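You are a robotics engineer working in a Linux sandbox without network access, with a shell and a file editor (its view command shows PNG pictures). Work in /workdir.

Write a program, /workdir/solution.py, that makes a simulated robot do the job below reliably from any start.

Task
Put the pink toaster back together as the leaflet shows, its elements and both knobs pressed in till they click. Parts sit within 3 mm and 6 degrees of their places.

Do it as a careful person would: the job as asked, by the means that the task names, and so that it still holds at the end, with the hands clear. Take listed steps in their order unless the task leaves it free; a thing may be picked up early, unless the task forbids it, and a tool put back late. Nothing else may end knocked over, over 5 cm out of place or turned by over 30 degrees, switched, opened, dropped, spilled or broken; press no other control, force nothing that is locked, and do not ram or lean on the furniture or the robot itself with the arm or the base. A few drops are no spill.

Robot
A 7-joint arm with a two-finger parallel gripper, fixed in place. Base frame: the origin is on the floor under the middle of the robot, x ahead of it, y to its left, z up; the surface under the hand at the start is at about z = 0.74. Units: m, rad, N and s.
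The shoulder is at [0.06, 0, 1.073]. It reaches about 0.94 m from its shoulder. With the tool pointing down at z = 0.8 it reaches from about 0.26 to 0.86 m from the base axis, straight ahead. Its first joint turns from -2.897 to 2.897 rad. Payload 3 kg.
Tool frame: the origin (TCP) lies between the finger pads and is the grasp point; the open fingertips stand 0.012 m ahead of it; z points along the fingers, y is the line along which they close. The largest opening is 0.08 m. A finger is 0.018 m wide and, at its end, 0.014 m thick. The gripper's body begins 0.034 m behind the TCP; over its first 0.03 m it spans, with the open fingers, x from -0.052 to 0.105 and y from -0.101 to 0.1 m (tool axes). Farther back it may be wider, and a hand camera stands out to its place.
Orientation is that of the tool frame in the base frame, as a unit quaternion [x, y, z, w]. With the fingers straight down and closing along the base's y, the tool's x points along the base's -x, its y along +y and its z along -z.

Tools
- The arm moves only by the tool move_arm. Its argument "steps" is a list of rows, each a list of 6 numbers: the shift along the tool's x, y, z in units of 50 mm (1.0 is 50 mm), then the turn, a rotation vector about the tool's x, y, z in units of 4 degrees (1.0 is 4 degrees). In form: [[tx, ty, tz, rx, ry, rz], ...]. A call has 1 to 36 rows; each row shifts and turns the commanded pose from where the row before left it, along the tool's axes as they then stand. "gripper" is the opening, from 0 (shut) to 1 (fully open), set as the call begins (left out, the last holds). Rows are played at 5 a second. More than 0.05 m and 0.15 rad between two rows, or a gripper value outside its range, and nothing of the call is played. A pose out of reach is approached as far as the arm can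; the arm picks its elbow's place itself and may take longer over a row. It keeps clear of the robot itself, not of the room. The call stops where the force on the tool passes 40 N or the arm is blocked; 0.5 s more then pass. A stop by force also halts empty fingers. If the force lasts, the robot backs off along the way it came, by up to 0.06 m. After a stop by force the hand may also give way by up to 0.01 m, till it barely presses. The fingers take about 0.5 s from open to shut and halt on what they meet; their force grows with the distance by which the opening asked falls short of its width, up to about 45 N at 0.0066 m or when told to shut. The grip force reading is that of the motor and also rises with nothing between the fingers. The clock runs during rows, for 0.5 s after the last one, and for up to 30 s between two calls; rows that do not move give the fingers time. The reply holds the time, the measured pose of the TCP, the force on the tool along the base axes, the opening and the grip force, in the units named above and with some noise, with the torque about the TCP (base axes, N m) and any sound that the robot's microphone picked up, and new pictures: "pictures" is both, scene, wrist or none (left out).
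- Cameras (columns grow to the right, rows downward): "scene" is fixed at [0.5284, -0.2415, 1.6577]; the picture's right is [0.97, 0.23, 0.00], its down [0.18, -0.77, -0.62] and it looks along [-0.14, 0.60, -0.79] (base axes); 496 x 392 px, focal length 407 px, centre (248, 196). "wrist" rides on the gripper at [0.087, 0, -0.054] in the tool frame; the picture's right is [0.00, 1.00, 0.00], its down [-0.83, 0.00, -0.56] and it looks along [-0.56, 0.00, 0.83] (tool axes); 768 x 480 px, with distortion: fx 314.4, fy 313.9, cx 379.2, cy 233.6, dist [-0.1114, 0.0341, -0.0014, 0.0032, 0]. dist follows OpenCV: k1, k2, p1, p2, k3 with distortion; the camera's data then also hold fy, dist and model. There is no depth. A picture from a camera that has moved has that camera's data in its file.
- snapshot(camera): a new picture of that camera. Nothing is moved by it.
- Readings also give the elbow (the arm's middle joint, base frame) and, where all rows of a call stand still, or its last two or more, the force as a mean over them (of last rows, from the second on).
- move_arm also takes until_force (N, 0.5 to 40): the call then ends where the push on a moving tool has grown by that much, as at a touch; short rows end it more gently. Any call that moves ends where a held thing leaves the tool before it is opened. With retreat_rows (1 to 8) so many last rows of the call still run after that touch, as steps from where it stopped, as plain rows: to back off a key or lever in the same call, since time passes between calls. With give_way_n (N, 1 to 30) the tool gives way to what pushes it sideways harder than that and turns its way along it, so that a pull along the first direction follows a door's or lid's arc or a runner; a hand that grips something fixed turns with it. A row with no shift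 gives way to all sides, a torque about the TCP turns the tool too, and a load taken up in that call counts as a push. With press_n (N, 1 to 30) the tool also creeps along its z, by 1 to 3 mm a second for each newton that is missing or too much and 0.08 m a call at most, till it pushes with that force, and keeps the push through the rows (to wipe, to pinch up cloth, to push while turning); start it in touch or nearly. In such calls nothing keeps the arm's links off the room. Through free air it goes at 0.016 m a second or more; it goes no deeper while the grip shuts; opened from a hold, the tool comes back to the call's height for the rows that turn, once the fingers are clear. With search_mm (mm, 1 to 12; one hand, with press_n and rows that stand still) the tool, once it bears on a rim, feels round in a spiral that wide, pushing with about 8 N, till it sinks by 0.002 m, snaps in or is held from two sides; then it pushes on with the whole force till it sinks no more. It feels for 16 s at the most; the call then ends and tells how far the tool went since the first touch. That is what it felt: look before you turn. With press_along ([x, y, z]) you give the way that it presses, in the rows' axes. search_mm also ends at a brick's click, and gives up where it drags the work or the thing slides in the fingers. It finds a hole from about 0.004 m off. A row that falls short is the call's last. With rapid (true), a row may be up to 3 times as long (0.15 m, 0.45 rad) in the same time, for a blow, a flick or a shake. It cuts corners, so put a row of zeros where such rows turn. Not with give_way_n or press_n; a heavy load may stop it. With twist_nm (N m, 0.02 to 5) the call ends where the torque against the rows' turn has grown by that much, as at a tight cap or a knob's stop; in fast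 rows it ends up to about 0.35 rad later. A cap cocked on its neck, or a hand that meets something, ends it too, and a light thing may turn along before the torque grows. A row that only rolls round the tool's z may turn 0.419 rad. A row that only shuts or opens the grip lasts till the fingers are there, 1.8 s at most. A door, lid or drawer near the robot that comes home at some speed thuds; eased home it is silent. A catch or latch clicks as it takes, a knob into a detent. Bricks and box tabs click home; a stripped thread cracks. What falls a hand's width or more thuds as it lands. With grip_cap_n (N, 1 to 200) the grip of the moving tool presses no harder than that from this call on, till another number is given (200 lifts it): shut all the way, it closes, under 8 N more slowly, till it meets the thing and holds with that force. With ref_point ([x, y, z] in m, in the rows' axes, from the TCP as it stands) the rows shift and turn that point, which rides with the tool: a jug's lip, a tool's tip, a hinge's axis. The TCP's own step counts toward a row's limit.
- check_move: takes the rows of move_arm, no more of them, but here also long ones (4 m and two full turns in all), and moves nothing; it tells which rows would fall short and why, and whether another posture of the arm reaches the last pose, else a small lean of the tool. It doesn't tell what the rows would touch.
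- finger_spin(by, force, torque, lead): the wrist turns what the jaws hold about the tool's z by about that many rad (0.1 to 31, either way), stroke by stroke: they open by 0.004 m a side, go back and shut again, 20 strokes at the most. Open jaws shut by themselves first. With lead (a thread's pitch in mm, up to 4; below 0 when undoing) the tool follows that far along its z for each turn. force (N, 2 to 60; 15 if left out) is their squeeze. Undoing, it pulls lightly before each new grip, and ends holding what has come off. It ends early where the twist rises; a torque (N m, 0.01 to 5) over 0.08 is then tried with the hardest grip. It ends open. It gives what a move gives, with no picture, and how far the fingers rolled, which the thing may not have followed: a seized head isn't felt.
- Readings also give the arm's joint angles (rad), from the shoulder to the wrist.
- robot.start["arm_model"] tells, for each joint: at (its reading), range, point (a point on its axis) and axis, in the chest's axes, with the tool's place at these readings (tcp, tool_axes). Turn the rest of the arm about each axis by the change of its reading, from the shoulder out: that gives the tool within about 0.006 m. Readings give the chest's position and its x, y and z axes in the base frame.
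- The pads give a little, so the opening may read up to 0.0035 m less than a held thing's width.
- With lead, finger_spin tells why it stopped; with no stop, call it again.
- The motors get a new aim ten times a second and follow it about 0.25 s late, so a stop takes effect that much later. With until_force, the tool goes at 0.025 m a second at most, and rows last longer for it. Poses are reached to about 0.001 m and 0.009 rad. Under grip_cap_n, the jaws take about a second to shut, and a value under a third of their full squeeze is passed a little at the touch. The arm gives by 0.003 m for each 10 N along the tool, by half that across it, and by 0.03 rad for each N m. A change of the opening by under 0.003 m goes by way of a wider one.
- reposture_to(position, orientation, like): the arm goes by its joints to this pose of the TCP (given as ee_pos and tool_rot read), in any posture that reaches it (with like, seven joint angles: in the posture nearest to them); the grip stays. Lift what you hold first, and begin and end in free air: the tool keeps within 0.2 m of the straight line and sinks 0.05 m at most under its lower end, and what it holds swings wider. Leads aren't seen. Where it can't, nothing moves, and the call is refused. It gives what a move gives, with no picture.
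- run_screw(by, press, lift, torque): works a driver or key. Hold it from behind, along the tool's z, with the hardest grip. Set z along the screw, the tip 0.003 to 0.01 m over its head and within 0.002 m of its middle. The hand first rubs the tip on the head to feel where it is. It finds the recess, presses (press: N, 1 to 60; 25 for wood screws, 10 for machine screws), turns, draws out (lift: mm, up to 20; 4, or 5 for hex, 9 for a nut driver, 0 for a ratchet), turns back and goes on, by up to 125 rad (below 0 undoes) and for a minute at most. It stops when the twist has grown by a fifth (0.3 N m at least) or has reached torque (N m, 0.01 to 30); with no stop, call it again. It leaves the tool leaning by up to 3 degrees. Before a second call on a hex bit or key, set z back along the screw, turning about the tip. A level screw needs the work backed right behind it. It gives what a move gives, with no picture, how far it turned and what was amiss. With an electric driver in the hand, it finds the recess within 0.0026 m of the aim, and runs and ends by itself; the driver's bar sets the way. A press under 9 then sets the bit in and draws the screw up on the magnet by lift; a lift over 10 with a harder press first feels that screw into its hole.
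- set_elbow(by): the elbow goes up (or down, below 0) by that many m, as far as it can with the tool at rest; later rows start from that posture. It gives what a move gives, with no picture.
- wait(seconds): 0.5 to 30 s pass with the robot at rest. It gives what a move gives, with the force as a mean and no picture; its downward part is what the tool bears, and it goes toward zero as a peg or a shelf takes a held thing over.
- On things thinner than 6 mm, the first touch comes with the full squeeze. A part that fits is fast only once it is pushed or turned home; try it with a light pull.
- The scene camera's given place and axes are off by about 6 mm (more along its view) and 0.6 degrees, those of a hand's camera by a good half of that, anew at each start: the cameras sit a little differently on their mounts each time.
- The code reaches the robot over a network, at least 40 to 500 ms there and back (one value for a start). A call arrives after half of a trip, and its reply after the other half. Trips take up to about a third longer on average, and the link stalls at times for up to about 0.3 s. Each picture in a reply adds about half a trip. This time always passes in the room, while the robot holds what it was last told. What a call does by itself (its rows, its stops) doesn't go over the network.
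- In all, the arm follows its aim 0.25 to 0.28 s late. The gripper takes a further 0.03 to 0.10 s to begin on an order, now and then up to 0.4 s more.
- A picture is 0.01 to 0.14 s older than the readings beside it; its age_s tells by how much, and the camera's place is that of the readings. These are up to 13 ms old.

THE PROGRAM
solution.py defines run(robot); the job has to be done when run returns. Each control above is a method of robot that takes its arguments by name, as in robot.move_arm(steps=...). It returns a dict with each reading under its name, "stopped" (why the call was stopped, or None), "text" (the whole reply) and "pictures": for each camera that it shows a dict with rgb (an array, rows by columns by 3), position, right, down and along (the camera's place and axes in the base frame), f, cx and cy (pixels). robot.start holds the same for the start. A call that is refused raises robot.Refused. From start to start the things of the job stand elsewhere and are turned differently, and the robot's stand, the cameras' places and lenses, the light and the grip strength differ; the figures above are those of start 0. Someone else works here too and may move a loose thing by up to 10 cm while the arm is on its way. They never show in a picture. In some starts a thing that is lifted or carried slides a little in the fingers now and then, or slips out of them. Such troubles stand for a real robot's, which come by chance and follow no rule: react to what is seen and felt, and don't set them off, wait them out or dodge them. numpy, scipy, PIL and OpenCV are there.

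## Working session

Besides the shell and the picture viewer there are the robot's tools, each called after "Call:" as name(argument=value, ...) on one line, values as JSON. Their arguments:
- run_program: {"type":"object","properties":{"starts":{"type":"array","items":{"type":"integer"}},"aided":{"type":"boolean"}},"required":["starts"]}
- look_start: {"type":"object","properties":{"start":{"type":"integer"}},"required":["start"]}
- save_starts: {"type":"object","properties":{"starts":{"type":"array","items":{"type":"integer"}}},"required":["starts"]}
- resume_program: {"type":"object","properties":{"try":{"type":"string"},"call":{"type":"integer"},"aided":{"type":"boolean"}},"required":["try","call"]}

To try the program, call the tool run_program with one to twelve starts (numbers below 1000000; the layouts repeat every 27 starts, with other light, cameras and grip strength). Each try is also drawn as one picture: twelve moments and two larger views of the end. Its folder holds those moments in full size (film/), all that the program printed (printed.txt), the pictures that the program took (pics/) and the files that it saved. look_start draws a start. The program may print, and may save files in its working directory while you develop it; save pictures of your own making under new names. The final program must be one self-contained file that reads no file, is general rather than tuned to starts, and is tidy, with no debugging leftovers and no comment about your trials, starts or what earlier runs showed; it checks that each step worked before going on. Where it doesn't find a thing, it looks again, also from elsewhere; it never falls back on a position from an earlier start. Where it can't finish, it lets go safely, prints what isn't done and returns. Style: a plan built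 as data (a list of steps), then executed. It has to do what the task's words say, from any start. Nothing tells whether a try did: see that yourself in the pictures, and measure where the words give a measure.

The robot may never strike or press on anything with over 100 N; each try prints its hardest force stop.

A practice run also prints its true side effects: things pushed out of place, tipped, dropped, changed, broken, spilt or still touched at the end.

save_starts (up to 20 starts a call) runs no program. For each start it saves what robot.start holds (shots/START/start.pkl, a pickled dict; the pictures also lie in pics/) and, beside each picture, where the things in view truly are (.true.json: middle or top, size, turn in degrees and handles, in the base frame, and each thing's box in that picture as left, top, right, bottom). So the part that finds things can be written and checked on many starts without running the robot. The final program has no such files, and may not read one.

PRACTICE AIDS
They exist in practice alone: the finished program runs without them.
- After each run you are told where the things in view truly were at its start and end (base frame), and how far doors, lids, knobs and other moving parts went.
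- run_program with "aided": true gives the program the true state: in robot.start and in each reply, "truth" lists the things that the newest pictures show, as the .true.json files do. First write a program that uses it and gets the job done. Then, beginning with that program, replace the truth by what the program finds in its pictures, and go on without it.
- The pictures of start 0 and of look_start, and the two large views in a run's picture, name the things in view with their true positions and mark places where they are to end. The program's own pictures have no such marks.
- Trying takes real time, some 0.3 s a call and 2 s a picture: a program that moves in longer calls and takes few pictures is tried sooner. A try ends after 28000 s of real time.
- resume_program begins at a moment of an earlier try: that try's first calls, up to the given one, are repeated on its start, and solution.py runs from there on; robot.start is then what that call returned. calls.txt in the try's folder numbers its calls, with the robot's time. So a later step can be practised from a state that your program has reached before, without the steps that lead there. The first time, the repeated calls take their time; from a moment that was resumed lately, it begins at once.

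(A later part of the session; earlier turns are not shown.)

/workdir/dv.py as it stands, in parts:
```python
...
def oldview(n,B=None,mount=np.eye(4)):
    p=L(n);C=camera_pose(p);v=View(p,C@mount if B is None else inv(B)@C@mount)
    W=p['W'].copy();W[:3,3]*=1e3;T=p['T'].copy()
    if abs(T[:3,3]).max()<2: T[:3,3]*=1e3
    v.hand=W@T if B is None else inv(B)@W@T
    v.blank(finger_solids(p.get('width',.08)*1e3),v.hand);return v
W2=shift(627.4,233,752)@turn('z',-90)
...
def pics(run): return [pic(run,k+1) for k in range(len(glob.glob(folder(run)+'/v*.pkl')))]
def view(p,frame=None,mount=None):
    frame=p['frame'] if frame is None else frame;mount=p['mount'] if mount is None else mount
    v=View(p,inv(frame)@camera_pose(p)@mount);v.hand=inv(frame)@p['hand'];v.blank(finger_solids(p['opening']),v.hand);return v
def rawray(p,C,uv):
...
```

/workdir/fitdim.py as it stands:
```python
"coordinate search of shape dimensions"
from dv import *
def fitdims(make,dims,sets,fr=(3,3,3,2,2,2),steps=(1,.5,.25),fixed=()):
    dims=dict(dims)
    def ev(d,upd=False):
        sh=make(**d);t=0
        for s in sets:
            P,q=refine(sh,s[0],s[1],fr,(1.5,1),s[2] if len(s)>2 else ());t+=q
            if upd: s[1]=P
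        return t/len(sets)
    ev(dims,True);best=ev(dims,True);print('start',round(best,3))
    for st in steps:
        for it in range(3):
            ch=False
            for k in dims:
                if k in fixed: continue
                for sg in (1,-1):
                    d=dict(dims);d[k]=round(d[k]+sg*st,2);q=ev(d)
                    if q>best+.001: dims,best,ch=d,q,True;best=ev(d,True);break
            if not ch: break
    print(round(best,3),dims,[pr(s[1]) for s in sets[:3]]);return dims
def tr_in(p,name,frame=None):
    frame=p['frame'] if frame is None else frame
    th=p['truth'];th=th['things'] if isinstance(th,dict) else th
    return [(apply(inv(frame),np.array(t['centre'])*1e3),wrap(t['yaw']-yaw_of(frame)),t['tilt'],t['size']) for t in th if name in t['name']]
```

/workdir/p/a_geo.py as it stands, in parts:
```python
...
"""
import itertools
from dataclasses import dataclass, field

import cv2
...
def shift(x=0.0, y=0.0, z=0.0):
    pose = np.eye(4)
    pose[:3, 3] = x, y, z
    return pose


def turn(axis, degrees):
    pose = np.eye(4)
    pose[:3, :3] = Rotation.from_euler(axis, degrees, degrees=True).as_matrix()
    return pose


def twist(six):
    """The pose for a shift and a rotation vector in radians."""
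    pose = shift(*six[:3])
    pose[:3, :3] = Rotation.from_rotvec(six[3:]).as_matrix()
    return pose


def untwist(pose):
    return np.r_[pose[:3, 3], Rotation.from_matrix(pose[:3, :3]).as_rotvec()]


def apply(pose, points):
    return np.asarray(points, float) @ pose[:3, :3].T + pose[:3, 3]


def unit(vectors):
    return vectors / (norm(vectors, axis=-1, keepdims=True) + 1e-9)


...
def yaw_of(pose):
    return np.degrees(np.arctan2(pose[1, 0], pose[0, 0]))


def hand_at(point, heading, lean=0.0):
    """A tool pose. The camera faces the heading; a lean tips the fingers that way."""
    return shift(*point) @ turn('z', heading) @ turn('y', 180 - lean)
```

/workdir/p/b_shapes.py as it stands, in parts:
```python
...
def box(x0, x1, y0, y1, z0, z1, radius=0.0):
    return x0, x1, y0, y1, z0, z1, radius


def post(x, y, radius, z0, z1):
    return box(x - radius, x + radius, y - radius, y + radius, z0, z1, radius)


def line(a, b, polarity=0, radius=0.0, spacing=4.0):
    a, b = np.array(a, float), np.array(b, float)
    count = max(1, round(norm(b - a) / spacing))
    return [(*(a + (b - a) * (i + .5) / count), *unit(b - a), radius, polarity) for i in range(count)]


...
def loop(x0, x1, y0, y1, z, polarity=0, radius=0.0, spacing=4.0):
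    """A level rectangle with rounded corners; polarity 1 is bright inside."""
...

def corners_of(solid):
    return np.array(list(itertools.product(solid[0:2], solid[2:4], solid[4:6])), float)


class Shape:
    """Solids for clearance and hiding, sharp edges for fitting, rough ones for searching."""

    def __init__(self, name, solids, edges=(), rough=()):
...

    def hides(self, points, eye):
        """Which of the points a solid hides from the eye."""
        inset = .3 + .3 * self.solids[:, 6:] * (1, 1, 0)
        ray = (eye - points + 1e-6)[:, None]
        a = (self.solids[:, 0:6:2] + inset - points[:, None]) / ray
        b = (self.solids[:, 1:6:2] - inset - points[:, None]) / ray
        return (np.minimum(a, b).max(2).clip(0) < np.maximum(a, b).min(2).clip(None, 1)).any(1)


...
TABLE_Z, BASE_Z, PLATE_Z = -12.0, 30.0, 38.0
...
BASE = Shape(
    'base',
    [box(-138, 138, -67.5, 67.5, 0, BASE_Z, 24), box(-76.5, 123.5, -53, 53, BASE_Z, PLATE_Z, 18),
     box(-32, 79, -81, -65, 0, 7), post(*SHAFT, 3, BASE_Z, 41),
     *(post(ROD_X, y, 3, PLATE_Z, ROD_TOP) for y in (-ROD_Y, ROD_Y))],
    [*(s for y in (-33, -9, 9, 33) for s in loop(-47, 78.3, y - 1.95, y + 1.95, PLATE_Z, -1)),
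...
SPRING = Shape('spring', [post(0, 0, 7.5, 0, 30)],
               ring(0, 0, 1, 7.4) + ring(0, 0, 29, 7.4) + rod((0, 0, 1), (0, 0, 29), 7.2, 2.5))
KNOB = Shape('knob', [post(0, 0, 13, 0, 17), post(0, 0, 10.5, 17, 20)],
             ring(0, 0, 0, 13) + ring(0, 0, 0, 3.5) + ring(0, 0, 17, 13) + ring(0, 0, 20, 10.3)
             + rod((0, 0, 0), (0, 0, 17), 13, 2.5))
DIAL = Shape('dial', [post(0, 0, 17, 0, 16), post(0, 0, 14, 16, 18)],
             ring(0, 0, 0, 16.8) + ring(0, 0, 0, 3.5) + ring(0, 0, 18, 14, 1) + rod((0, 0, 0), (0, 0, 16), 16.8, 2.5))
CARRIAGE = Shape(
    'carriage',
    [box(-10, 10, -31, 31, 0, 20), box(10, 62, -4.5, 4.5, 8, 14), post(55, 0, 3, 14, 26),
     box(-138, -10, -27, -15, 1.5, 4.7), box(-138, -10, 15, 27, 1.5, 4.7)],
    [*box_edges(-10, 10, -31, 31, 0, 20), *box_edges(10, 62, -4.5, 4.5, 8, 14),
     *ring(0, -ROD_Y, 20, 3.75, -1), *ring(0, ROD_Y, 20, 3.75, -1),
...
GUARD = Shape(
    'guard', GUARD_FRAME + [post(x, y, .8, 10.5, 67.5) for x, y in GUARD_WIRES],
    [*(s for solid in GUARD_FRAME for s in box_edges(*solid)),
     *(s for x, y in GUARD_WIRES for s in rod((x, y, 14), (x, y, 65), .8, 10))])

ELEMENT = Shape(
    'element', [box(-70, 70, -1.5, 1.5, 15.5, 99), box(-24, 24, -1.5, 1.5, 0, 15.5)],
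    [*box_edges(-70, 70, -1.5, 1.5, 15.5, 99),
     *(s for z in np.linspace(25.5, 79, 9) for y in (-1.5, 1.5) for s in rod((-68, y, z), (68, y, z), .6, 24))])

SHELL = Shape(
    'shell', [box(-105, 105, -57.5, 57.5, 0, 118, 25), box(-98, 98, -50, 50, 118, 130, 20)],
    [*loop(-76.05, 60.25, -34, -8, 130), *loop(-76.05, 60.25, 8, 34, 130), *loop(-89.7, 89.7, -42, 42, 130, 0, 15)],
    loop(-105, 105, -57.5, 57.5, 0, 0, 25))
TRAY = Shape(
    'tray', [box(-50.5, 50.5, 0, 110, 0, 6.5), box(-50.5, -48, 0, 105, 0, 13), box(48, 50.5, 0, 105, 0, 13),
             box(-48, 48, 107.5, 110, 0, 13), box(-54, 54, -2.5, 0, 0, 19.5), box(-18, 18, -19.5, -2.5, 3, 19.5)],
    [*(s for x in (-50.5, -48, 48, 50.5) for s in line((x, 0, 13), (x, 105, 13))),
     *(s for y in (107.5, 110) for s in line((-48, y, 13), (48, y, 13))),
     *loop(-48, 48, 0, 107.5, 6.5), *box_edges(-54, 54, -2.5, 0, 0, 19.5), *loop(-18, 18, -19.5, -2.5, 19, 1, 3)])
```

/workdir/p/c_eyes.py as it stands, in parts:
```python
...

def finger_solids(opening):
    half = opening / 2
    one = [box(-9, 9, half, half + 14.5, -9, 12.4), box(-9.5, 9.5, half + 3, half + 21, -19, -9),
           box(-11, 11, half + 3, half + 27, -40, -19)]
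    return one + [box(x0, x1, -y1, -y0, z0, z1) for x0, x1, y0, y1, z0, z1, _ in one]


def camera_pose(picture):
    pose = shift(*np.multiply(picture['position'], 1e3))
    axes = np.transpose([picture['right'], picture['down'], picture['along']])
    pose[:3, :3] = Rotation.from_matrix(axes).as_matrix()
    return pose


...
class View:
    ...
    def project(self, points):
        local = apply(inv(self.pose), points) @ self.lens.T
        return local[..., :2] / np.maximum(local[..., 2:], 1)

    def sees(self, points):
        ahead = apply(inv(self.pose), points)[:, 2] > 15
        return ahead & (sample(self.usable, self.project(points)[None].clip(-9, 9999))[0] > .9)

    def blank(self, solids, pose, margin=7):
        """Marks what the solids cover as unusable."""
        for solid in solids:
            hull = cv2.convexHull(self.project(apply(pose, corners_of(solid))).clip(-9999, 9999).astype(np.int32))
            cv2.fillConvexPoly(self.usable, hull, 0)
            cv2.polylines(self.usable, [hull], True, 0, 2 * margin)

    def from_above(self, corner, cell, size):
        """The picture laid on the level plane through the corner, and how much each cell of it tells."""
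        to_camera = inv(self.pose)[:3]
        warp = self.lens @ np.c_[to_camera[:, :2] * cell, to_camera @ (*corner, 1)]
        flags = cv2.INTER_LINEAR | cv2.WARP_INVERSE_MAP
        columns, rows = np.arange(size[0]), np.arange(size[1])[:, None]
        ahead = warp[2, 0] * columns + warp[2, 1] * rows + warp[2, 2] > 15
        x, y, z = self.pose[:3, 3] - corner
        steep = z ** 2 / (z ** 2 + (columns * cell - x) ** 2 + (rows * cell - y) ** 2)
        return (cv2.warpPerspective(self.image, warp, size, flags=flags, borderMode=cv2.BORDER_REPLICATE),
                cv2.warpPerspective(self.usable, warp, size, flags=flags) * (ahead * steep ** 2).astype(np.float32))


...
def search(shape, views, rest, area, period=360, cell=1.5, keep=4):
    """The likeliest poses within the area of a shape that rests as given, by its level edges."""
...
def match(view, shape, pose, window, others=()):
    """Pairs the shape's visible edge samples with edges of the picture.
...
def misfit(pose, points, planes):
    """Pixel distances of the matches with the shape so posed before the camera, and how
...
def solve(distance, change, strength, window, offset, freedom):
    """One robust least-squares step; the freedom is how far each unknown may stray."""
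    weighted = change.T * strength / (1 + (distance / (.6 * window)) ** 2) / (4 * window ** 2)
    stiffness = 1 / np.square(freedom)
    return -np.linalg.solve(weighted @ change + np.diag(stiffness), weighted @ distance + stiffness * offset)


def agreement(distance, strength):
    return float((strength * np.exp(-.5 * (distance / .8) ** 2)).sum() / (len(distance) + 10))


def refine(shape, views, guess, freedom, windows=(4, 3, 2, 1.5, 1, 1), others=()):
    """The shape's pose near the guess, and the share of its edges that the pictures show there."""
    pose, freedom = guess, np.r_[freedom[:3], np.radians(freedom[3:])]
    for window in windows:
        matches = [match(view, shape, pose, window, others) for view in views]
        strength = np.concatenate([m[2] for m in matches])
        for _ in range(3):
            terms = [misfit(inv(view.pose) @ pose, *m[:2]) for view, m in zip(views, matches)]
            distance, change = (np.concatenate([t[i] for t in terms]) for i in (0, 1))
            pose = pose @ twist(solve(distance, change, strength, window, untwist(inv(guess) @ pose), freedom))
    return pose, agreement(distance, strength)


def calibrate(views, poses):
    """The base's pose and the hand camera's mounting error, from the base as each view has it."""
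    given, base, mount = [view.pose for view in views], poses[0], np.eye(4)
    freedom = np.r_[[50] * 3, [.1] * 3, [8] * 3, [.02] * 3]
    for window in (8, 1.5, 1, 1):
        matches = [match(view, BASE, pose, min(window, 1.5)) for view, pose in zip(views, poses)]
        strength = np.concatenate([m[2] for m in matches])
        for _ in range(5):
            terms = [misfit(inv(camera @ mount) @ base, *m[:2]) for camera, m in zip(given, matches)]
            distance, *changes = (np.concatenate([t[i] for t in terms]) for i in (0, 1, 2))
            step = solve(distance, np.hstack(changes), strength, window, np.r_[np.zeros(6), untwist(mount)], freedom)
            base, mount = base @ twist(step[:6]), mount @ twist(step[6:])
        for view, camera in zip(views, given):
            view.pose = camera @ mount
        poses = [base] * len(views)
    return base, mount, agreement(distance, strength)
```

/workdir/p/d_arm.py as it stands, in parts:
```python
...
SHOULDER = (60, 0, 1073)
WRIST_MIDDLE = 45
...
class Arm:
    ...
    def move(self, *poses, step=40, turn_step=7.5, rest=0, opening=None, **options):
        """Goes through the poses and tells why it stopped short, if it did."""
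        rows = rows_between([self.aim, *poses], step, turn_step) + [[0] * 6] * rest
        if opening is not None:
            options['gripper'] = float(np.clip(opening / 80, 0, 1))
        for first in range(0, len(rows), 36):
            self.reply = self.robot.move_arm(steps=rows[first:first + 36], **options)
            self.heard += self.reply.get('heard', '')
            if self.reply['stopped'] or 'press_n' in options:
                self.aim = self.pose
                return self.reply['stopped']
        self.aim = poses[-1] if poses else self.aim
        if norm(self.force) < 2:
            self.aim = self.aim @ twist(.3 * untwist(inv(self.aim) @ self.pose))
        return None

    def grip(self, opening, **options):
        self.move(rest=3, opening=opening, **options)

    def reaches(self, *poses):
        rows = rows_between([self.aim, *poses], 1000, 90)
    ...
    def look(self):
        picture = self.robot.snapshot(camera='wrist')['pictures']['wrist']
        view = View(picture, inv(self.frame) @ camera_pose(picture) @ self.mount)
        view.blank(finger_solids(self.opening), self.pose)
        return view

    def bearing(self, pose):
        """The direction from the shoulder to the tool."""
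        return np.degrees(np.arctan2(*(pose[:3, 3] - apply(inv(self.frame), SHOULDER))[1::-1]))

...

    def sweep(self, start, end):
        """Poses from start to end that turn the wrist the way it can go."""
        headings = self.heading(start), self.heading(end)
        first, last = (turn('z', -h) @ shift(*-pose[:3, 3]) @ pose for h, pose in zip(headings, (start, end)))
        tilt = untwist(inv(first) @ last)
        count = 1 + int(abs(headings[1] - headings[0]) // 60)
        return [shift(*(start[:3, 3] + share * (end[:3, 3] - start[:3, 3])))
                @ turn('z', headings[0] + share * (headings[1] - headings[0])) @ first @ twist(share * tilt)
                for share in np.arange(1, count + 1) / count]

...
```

View /workdir/v/a.png

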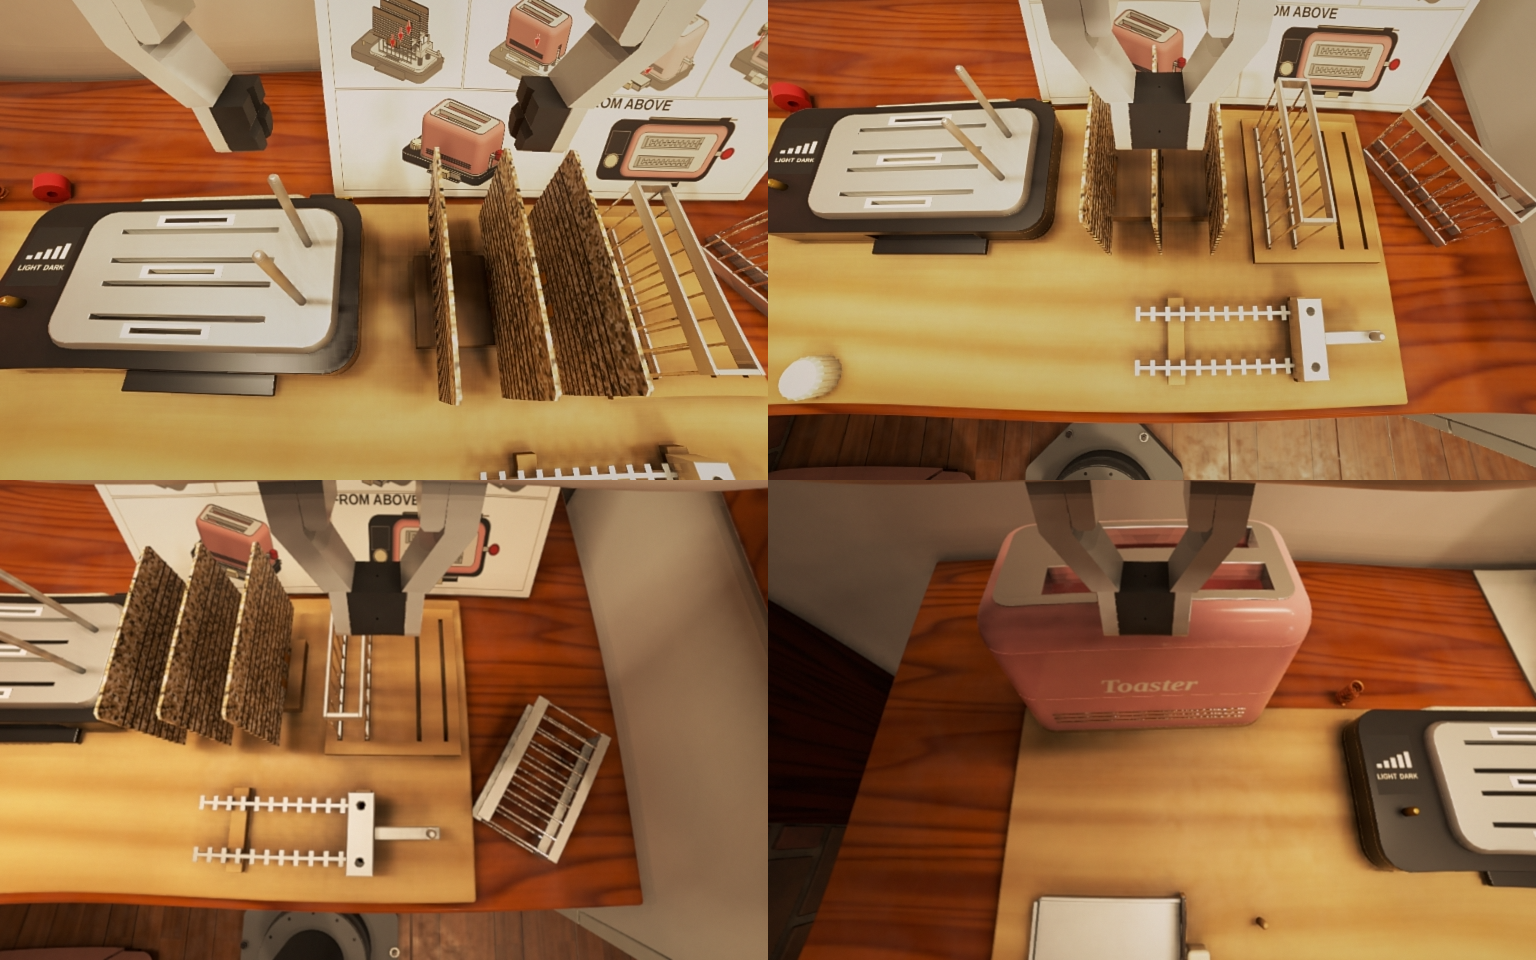

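```bash
cd /workdir; python - <<'E'
import re
s=open('p/a_geo.py').read()
s=s.replace("""import itertools
from dataclasses import dataclass, field
""","""import copy
import itertools
from dataclasses import dataclass
from functools import lru_cache
""")
s=s.replace('''def hand_at(''','''def spins(count):
    return [turn('z', 360 * i / count) for i in range(count)]


def hand_at(''')
open('p/a_geo.py','w').write(s)

s=open('p/b_shapes.py').read()
s=s.replace('''    def hides(self, points, eye):''','''    @lru_cache(maxsize=None)
    def skin(self, spacing):
        """Points all over the surface."""
        points = []
        for solid in self.solids:
            low, high, radius = solid[0:6:2], solid[1:6:2], solid[6]
            axes = [np.linspace(a, b, int(np.ceil((b - a) / spacing)) + 1) for a, b in zip(low, high)]
            grid = np.array(list(itertools.product(*axes)))
            core = grid[:, :2].clip(low[:2] + radius, high[:2] - radius)
            grid[:, :2] = core + unit(grid[:, :2] - core) * norm(grid[:, :2] - core, axis=1)[:, None].clip(0, radius)
            points.append(grid[self.distance(grid) > -.5])
        return np.vstack(points)

    def hides(self, points, eye):''')
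a=s.index("ELEMENT = Shape(");b=s.index("SHELL = Shape(")
s=s[:a]+'''ELEMENT = Shape(
    'element', [box(-70, 70, -1.5, 1.5, 15.5, 99), box(-24, 24, -1.5, 1.5, 0, 15.5)],
    [*loop(-70, 70, -1.5, 1.5, 99, 1), *(s for x in (-70, 70) for y in (-1.5, 1.5) for s in line((x, y, 16), (x, y, 99))),
     *(s for y in (-1.5, 1.5) for s in line((-70, y, 15.5), (70, y, 15.5), spacing=8))])

'''+s[b:]
s+='''
BOARD = Shape('board', [box(-432, 450, -208, 80, TABLE_Z, 0)])
TABLE = Shape('table', [box(-580, 607, -219, 290, -60, TABLE_Z)])
FIXTURES = Shape('fixtures', [
    box(320, 436, -86, 62, 0, 5), box(176, 292, -46, 22, 0, 12), box(248, 262, -186, -118, 0, 9),
    box(343, 364, -186, -118, 0, 8), post(-227, -162, 4, 0, 16), post(-227, -102, 4, 0, 16), box(-45, 125, 66, 82, 0, 18)])
ROOM = Shape('room', [
    box(612, 1200, -310, 290, -750, 175), box(-1200, 1200, 295, 400, -750, 1200),
    *(box(108, 531, 93 + 20 * i, 290, TABLE_Z, 23 + 33 * i) for i in range(8))])
LANE = Shape('lane', [box(-42, 89, -345, -68, 0, 40)])

PALM = Shape('palm', [
    box(-18, 18, -102, 102, -50, -34), box(-24, 24, -102, 102, -70, -50), box(-32, 32, -102, 102, -126, -70),
    box(-52, -24, -20, 20, -85, -45), box(70, 97, -14, 14, -75, -48), box(80, 107, -14, 14, -90, -62),
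    box(32, 90, -14, 14, -126, -75), post(0, 0, 46, -150, -100), post(0, 0, 60, -280, -150)])


@lru_cache(maxsize=None)
def fingers(opening):
    half = opening / 2
    one = [box(-9, 9, half, half + 14.5, -9, 12.4), box(-9.5, 9.5, half + 3, half + 21, -19, -9),
           box(-11, 11, half + 3, half + 27, -40, -19)]
    return Shape('fingers', one + [box(x0, x1, -y1, -y0, z0, z1) for x0, x1, y0, y1, z0, z1, _ in one])


def hand_skin(opening, spacing=5):
    return np.vstack([fingers(round(opening)).skin(spacing), PALM.skin(2 * spacing)])


def gaps(points, things, most=30.0):
    """How near each point comes to each thing, which is a shape with its pose."""
    table = np.full((len(things), len(points)), most)
    for row, (shape, pose) in zip(table, things):
        local = apply(inv(pose), points)
        near = ((local > shape.low - most) & (local < shape.high + most)).all(1)
        if near.any():
            row[near] = np.minimum(shape.distance(local[near]), most)
    return table
'''
open('p/b_shapes.py','w').write(s)

s=open('p/c_eyes.py').read()
a=s.index("def finger_solids");b=s.index("def camera_pose")
s=s[:a]+s[b:]
a=s.index("    def blank(");b=s.index("    def from_above")
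s=s[:a]+'''    def without(self, things, margin):
        """The same view, with what the things cover marked as unusable."""
        view = copy.copy(self)
        view.usable = self.usable.copy()
        for shape, pose in things:
            for solid in shape.solids:
                corners = apply(pose, corners_of(solid))
                if apply(inv(self.pose), corners)[:, 2].min() > 1:
                    hull = cv2.convexHull(self.project(corners).clip(-9999, 9999).astype(np.int32))
                    cv2.fillConvexPoly(view.usable, hull, 0)
                    cv2.polylines(view.usable, [hull], True, 0, 2 * margin)
        return view

'''+s[b:]
s=s.replace('''def corners_of(solid):
    return np.array(list(itertools.product(solid[0:2], solid[2:4], solid[4:6])), float)
''','XX')
a=s.index("def refine(");b=s.index("def calibrate")
s=s[:a]+'''def refine(shape, views, guess, freedom, windows=(4, 3, 2, 1.5, 1, 1), others=(), axes=None):
    """The shape's pose near the guess, and the share of its edges that the pictures show there.

    The freedom holds three shifts and three turns along the axes, which are level unless given.
    """
    axes = shift(*apply(guess, shape.middle)) if axes is None else axes
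    moved, inner, freedom = axes, inv(axes) @ guess, np.r_[freedom[:3], np.radians(freedom[3:])]
    for window in windows:
        matches = [match(view, shape, moved @ inner, window, others) for view in views]
        strength = np.concatenate([m[2] for m in matches])
        for _ in range(3):
            terms = [misfit(inv(view.pose) @ moved, apply(inner, m[0]), m[1]) for view, m in zip(views, matches)]
            distance, change = (np.concatenate([t[i] for t in terms]) for i in (0, 1))
            moved = moved @ twist(solve(distance, change, strength, window, untwist(inv(axes) @ moved), freedom))
    return moved @ inner, agreement(distance, strength)


'''+s[b:]
open('p/c_eyes.py','w').write(s)

s=open('p/b_shapes.py').read()
s=s.replace('''def corners_of(solid):
    return np.array(list(itertools.product(solid[0:2], solid[2:4], solid[4:6])), float)
''','''def corners_of(solid):
    """The corners of a solid, with its rounded edges as chamfers."""
    x0, x1, y0, y1, z0, z1, radius = solid
    cut = .6 * radius
    return np.array([*itertools.product((x0, x1), (y0 + cut, y1 - cut), (z0, z1)),
                     *itertools.product((x0 + cut, x1 - cut), (y0, y1), (z0, z1))])
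''')
open('p/b_shapes.py','w').write(s)

s=open('p/d_arm.py').read()
s=s.replace('''        view.blank(finger_solids(self.opening), self.pose)
        return view
''','''        return view.without([(fingers(round(self.opening)), self.pose)], 7)
''')
s=s.replace('''        self.aim = poses[-1] if poses else self.aim
        if norm(self.force) < 2:
            self.aim = self.aim @ twist(.3 * untwist(inv(self.aim) @ self.pose))
        return None
''','''        self.aim = poses[-1] if poses else self.aim
        error = untwist(inv(self.aim) @ self.pose)
        if norm(error[:3]) > 12 or norm(error[3:]) > .08:
            self.aim = self.pose
            return 'the pose is out of reach'
        if norm(self.force) < 2:
            self.aim = self.aim @ twist(.3 * error)
        return None
''')
s=s.replace('''    def sweep(self''','''    def strain(self, pose):
        """How near a pose takes the arm to the end of its reach or the wrist to its stop."""
        wrist = apply(inv(pose), apply(inv(self.frame), SHOULDER)) + (0, 0, 207)
        stretch = np.hypot(wrist[2], norm(wrist[:2]) - 88)
        swing = abs(self.heading(pose) - self.bearing(pose) - WRIST_MIDDLE)
        if stretch > 720 or swing > 175:
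            return np.inf
        return max(0, stretch - 640) / 25 + max(0, swing - 125) / 15 + swing / 300

    def sweep(self''')
open('p/d_arm.py','w').write(s)

s=open('dv.py').read()
s=s.replace("v.hand=inv(frame)@p['hand'];v.blank(finger_solids(p['opening']),v.hand);return v","v.hand=inv(frame)@p['hand'];return v.without([(fingers(round(p['opening'])),v.hand)],7)")
s=s.replace("v.blank(finger_solids(p.get('width',.08)*1e3),v.hand);return v","return v.without([(fingers(round(p.get('width',.08)*1e3)),v.hand)],7)")
open('dv.py','w').write(s)
E
cat > p/e_parts.py <<'E'


# ------------------------------------------------------------------- parts

@dataclass(eq=False)
class Grasp:
    """The tool's pose in the part's frame, the width held and the opening on the way in."""
    pose: np.ndarray
    width: float
    opening: float
    cost: float = 0.0


@dataclass(eq=False)
class Kind:
    """A kind of part. Its rests are the ways it can stand or lie, each nearer upright than the next."""
    shape: Shape
    count: int
    rests: list
    symmetry: int
    grasps: list
    cell: float
    tilt: float
    least: float
    squeeze: float = 200


@dataclass(eq=False)
class Part:
    kind: Kind
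    pose: np.ndarray
    fitted: bool = False

    @property
    def middle(self):
        return apply(self.pose, self.kind.shape.middle)


def tipped(shape, axis, degrees=90):
    """The pose of a shape turned over and put back on the ground."""
    pose = turn(axis, degrees) @ shift(*-shape.middle)
    return shift(z=-apply(pose, shape.skin(8))[:, 2].min()) @ pose


UPRIGHT, ROUND = np.eye(4), 36
GUARD_FLAT = tipped(GUARD, 'x')

SPRINGS = Kind(
    SPRING, 2, [UPRIGHT, tipped(SPRING, 'y')], ROUND,
    [*(Grasp(hand_at((-lean / 10, 0, 28), 0, lean), 15, 32, lean / 20) for lean in (0, 15, 25, 30)),
     Grasp(hand_at((-9, 0, 20), 0, 45), 15, 32, 4), Grasp(hand_at((-7.5, 0, 18), 0, 90), 15, 32, 6)],
    cell=1, tilt=.5, least=.4, squeeze=20)

CARRIAGES = Kind(
    CARRIAGE, 1, [shift(z=5)], 1,
    [Grasp(hand_at((0, y, 19), heading), 20, 36, y > 0) for y in (-15, 15) for heading in (90, 270)],
    cell=1.5, tilt=3, least=.5)

GUARDS = Kind(
    GUARD, 2, [UPRIGHT, tipped(GUARD, 'y'), GUARD_FLAT], 2,
    [*(Grasp(hand_at((0, 12, 76), heading), 2.5, 11) for heading in (0, 180)),
     Grasp(hand_at((-20, 0, 74), 0, 45), 26.5, 44, 20), Grasp(hand_at((-20, 0, 74), 180, -45), 26.5, 44, 20),
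     *(Grasp(inv(GUARD_FLAT) @ turn('z', heading) @ hand_at((x, 0, 23), 0, lean), 76, 80, 20)
       for heading in (0, 180) for x, lean in ((20, -45), (30, -30), (0, 0)))],
    cell=1.5, tilt=5, least=.42)

ELEMENTS = Kind(
    ELEMENT, 3, [UPRIGHT], 2, [Grasp(hand_at((0, 0, 95), 0), 3, 20)],
    cell=1.5, tilt=6, least=.4)

SHELLS = Kind(
    SHELL, 1, [UPRIGHT], 1,
    [Grasp(turn('z', heading) @ hand_at((-x, 0, 127), 0, lean), 16, 26, cost)
     for heading in (0, 180) for x, lean, cost in ((0, 0, 0), (10, 20, 1), (30, 20, 2), (35, 27, 3))],
    cell=2.5, tilt=5, least=.4)

TRAYS = Kind(
    TRAY, 1, [UPRIGHT], 1,
    [Grasp(hand_at((0, -14, 18), 90, 24), 36, 50), Grasp(hand_at((0, -13, 17), 90), 36, 50, 20)],
    cell=2, tilt=1.5, least=.42)

KNOBS = Kind(
    KNOB, 1, [UPRIGHT, tipped(KNOB, 'y')], ROUND,
    [Grasp(hand_at((-5, 0, 18), 0, 27), 26, 42), Grasp(hand_at((0, 0, 16), 0), 26, 42, 2),
     Grasp(hand_at((-4, 0, 13), 0, 45), 26, 42, 4), Grasp(hand_at((-3, 0, 10), 0, 90), 26, 42, 6)],
    cell=1, tilt=.5, least=.42)

DIALS = Kind(
    DIAL, 1, [UPRIGHT, tipped(DIAL, 'y')], ROUND,
    [Grasp(hand_at((-5, 0, 18), 0, 27), 34, 50), Grasp(hand_at((0, 0, 16), 0), 34, 50, 2),
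     Grasp(hand_at((0, 0, 12), 0, 45), 34, 50, 4), Grasp(hand_at((0, 0, 9), 0, 90), 34, 50, 6)],
    cell=1, tilt=.5, least=.36)

KINDS = [SHELLS, ELEMENTS, GUARDS, CARRIAGES, TRAYS, KNOBS, DIALS, SPRINGS]
E
cat > p/f_bench.py <<'E'


# --------------------------------------------------------------- the bench

GROUND = [(TABLE, UPRIGHT), (BOARD, UPRIGHT)]
FURNITURE = [*GROUND, (FIXTURES, UPRIGHT), (ROOM, UPRIGHT)]
WHOLE_TABLE = (-560, 600, -215, 240)


class Bench:
    """What is known to stand where, and what pictures show of it."""

    def __init__(self):
        self.parts = []

    def things(self, *but):
        return [(BASE, UPRIGHT), *((part.kind.shape, part.pose) for part in self.parts if part not in but)]

    def loose(self, kind=None):
        return [part for part in self.parts if not part.fitted and kind in (None, part.kind)]

    def missing(self, kind):
        return kind.count - sum(part.kind is kind for part in self.parts)

    def fit(self, kind, views, guess, *but):
        """The pose and score of a part near the guess, in the nearest views that have it."""
        middle = apply(guess, kind.shape.middle)
        others = [(shape, pose) for shape, pose in self.things(*but) if norm(apply(pose, shape.middle) - middle) < 260]
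        views = [view for view in views if view.sees(apply(guess, kind.shape.skin(30))).mean() > .4]
        views = sorted(views, key=lambda view: norm(view.pose[:3, 3] - middle))[:4]
        if not views:
            return guess, 0.0
        freedom = (5, 5, kind.tilt, kind.tilt, kind.tilt, 4)
        starts = [guess]
        if kind.tilt > 4:
            top = shift(*apply(guess, kind.shape.middle * (1, 1, 2))) @ turn('z', yaw_of(guess))
            starts += [top @ turn('x', lean) @ inv(top) @ guess for lean in (-6, 6)]
        return max((refine(kind.shape, views, start, freedom, others=others) for start in starts), key=lambda f: f[1])

    def has_room(self, kind, pose):
        """Whether a part could be there: on the ground, and inside no other."""
        points = apply(pose, kind.shape.skin(8))
        middle = apply(pose, kind.shape.middle)
        twin = any(norm(part.middle - middle) < 14 for part in self.parts)
        return -6 < gaps(points, GROUND).min() < 10.5 and gaps(points, self.things()).min() > -2 and not twin

    def sightings(self, kind, views, area):
        """Where the views may show a part of the kind: for each way it can rest, a list of poses and scores."""
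        bare = [view.without(self.things(), 1) for view in views]
        for rest in kind.rests:
            period = 360 / kind.symmetry if rest[2, 2] > .9 else 360
            period = 1 if period < 90 else period
            guesses = [guess for floor in (0, TABLE_Z)
                       for guess in search(kind.shape, bare, shift(z=floor) @ rest, area, period, kind.cell, 4 + 3 * kind.count)]
            yield [self.fit(kind, views, guess) for guess in guesses if self.has_room(kind, guess)]
E
cat > t9.py <<'E'
from fitdim import *
def truth(P,name):
    out=[]
    for p in P:
        for t in tr_in(p,name,P[-1]['frame']):
            if all(norm(t[0]-o[0])>8 for o in out): out.append(t)
    return out
for s in map(int,sys.argv[1:]):
    P=pics(s)[:16];V=[view(p,P[-1]['frame'],P[-1]['mount']) for p in P];b=Bench()
    for kind in KINDS:
        t=time.time();R=[];sh=kind.shape
        for r in b.sightings(kind,V,WHOLE_TABLE):
            R=sorted(R+r,key=lambda r:-r[1]);out=[]
            for Q,q in R:
                if all(norm(apply(Q,sh.middle)-apply(O,sh.middle))>16 for O,_ in out) and b.has_room(kind,Q): out.append((Q,q))
            if sum(q>kind.least+.05 for _,q in out)>=kind.count: break
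        T=truth(P,sh.name);txt=''
        for Q,q in out[:kind.count+2]:
            m=apply(Q,sh.middle);d=min([m-t[0] for t in T],key=norm)
            txt+=' %.2f%s'%(q,d.round().astype(int) if norm(d)<12 else 'X(%d,%d)'%tuple(m[:2]))
        b.parts+=[Part(kind,Q) for Q,q in out[:kind.count] if q>kind.least]
        print(s,sh.name,'%.0fs'%(time.time()-t),txt,flush=True)
E
(OMP_NUM_THREADS=1 python t9.py 27 55 > o1.txt 2>&1 & OMP_NUM_THREADS=1 python t9.py 211 151 > o2.txt 2>&1; wait); cat o1.txt o2.txt
```

```text
27 shell 6s  0.66[0 0 0] 0.50X(-340,5) 0.43X(-281,5)
27 element 9s  0.53[ 0 -1  0] 0.52[ 0 -1  0] 0.48[ 2 -1  1] 0.43X(193,5) 0.40X(193,-31)
27 guard 14s  0.64[0 0 0] 0.60[ 0 -1  0] 0.50X(478,15) 0.49X(510,-34)
27 carriage 26s  0.69[ 0 -1  0] 0.21X(391,-152) 0.20X(295,-144)
27 tray 6s  0.64[ 1 -1 -2] 0.44X(-347,-131) 0.30X(361,-25)
27 knob 30s  0.53[0 0 0] 0.21X(-60,-184) 0.19X(415,-36)
27 dial 23s  0.39[ 0 -1  0] 0.21X(215,-58) 0.17X(255,-58)
27 spring 15s  0.60[1 0 0] 0.41[ 0 -1  0] 0.38X(-260,87) 0.29X(-243,87)
55 shell 7s  0.64[1 0 0] 0.50X(-340,6) 0.46X(-281,6)
55 element 8s  0.54[1 0 0] 0.53[1 0 0] 0.52[ 2 -1  0] 0.41X(192,6) 0.38X(193,-37)
55 guard 13s  0.61[ 1 -1  0] 0.48X(343,18) 0.44X(343,-41) 0.24X(360,-24)
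55 carriage 25s  0.73[0 0 0] 0.23X(391,-151) 0.21X(296,-143)
55 tray 6s  0.63[ 1  0 -1] 0.45X(-351,-132) 0.36X(361,-38)
55 knob 9s  0.74[0 0 0] 0.25X(-125,101)
55 dial 6s  0.50[1 0 0]
55 spring 15s  0.65[1 0 0] 0.41X(543,-16) 0.38X(570,-27) 0.38X(515,-4)
211 shell 6s  0.55[-1  0  0] 0.23X(-387,-154) 0.18X(-102,136)
211 element 10s  0.54[0 0 1] 0.52[0 0 1] 0.51[0 0 0] 0.43X(193,5) 0.38X(234,-36)
211 guard 43s  0.55[0 0 0] 0.53[0 0 1] 0.41X(521,-91) 0.40X(343,18)
211 carriage 30s  0.67[0 0 0] 0.23X(391,-152) 0.22X(335,-160)
211 tray 6s  0.62[ 0  0 -1] 0.42X(-348,-131) 0.34X(378,-41)
211 knob 11s  0.65[0 0 0] 0.19X(-186,-158)
211 dial 21s  0.40[ 0 -1  0] 0.21X(215,-59) 0.18X(-116,94)
211 spring 21s  0.62[1 0 0] 0.43[0 0 0] 0.35X(434,-8) 0.33X(233,97)
151 shell 7s  0.64[-1 -1  0] 0.52X(-341,6) 0.45X(-281,6)
151 element 7s  0.51[0 0 0] 0.51[0 0 0] 0.50[-1 -1  0] 0.40X(193,5) 0.39X(273,-30)
151 guard 13s  0.59[-1  0 -1] 0.55[ 0 -1 -1] 0.45X(536,-15) 0.37X(483,-18)
151 carriage 25s  0.69[ 0  0 -1] 0.22X(296,-143) 0.21X(391,-152)
151 tray 6s  0.56[ 1 -1 -1] 0.41X(-354,-132) 0.28X(386,-135)
151 knob 9s  0.62[ 0 -1 -1] 0.19X(-171,-70)
151 dial 19s  0.37[-1  0  0] 0.20X(188,93) 0.19X(298,44)
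151 spring 6s  0.56[-1  0  0] 0.52[0 0 0] 0.25X(495,-28) 0.24X(459,-29)
```

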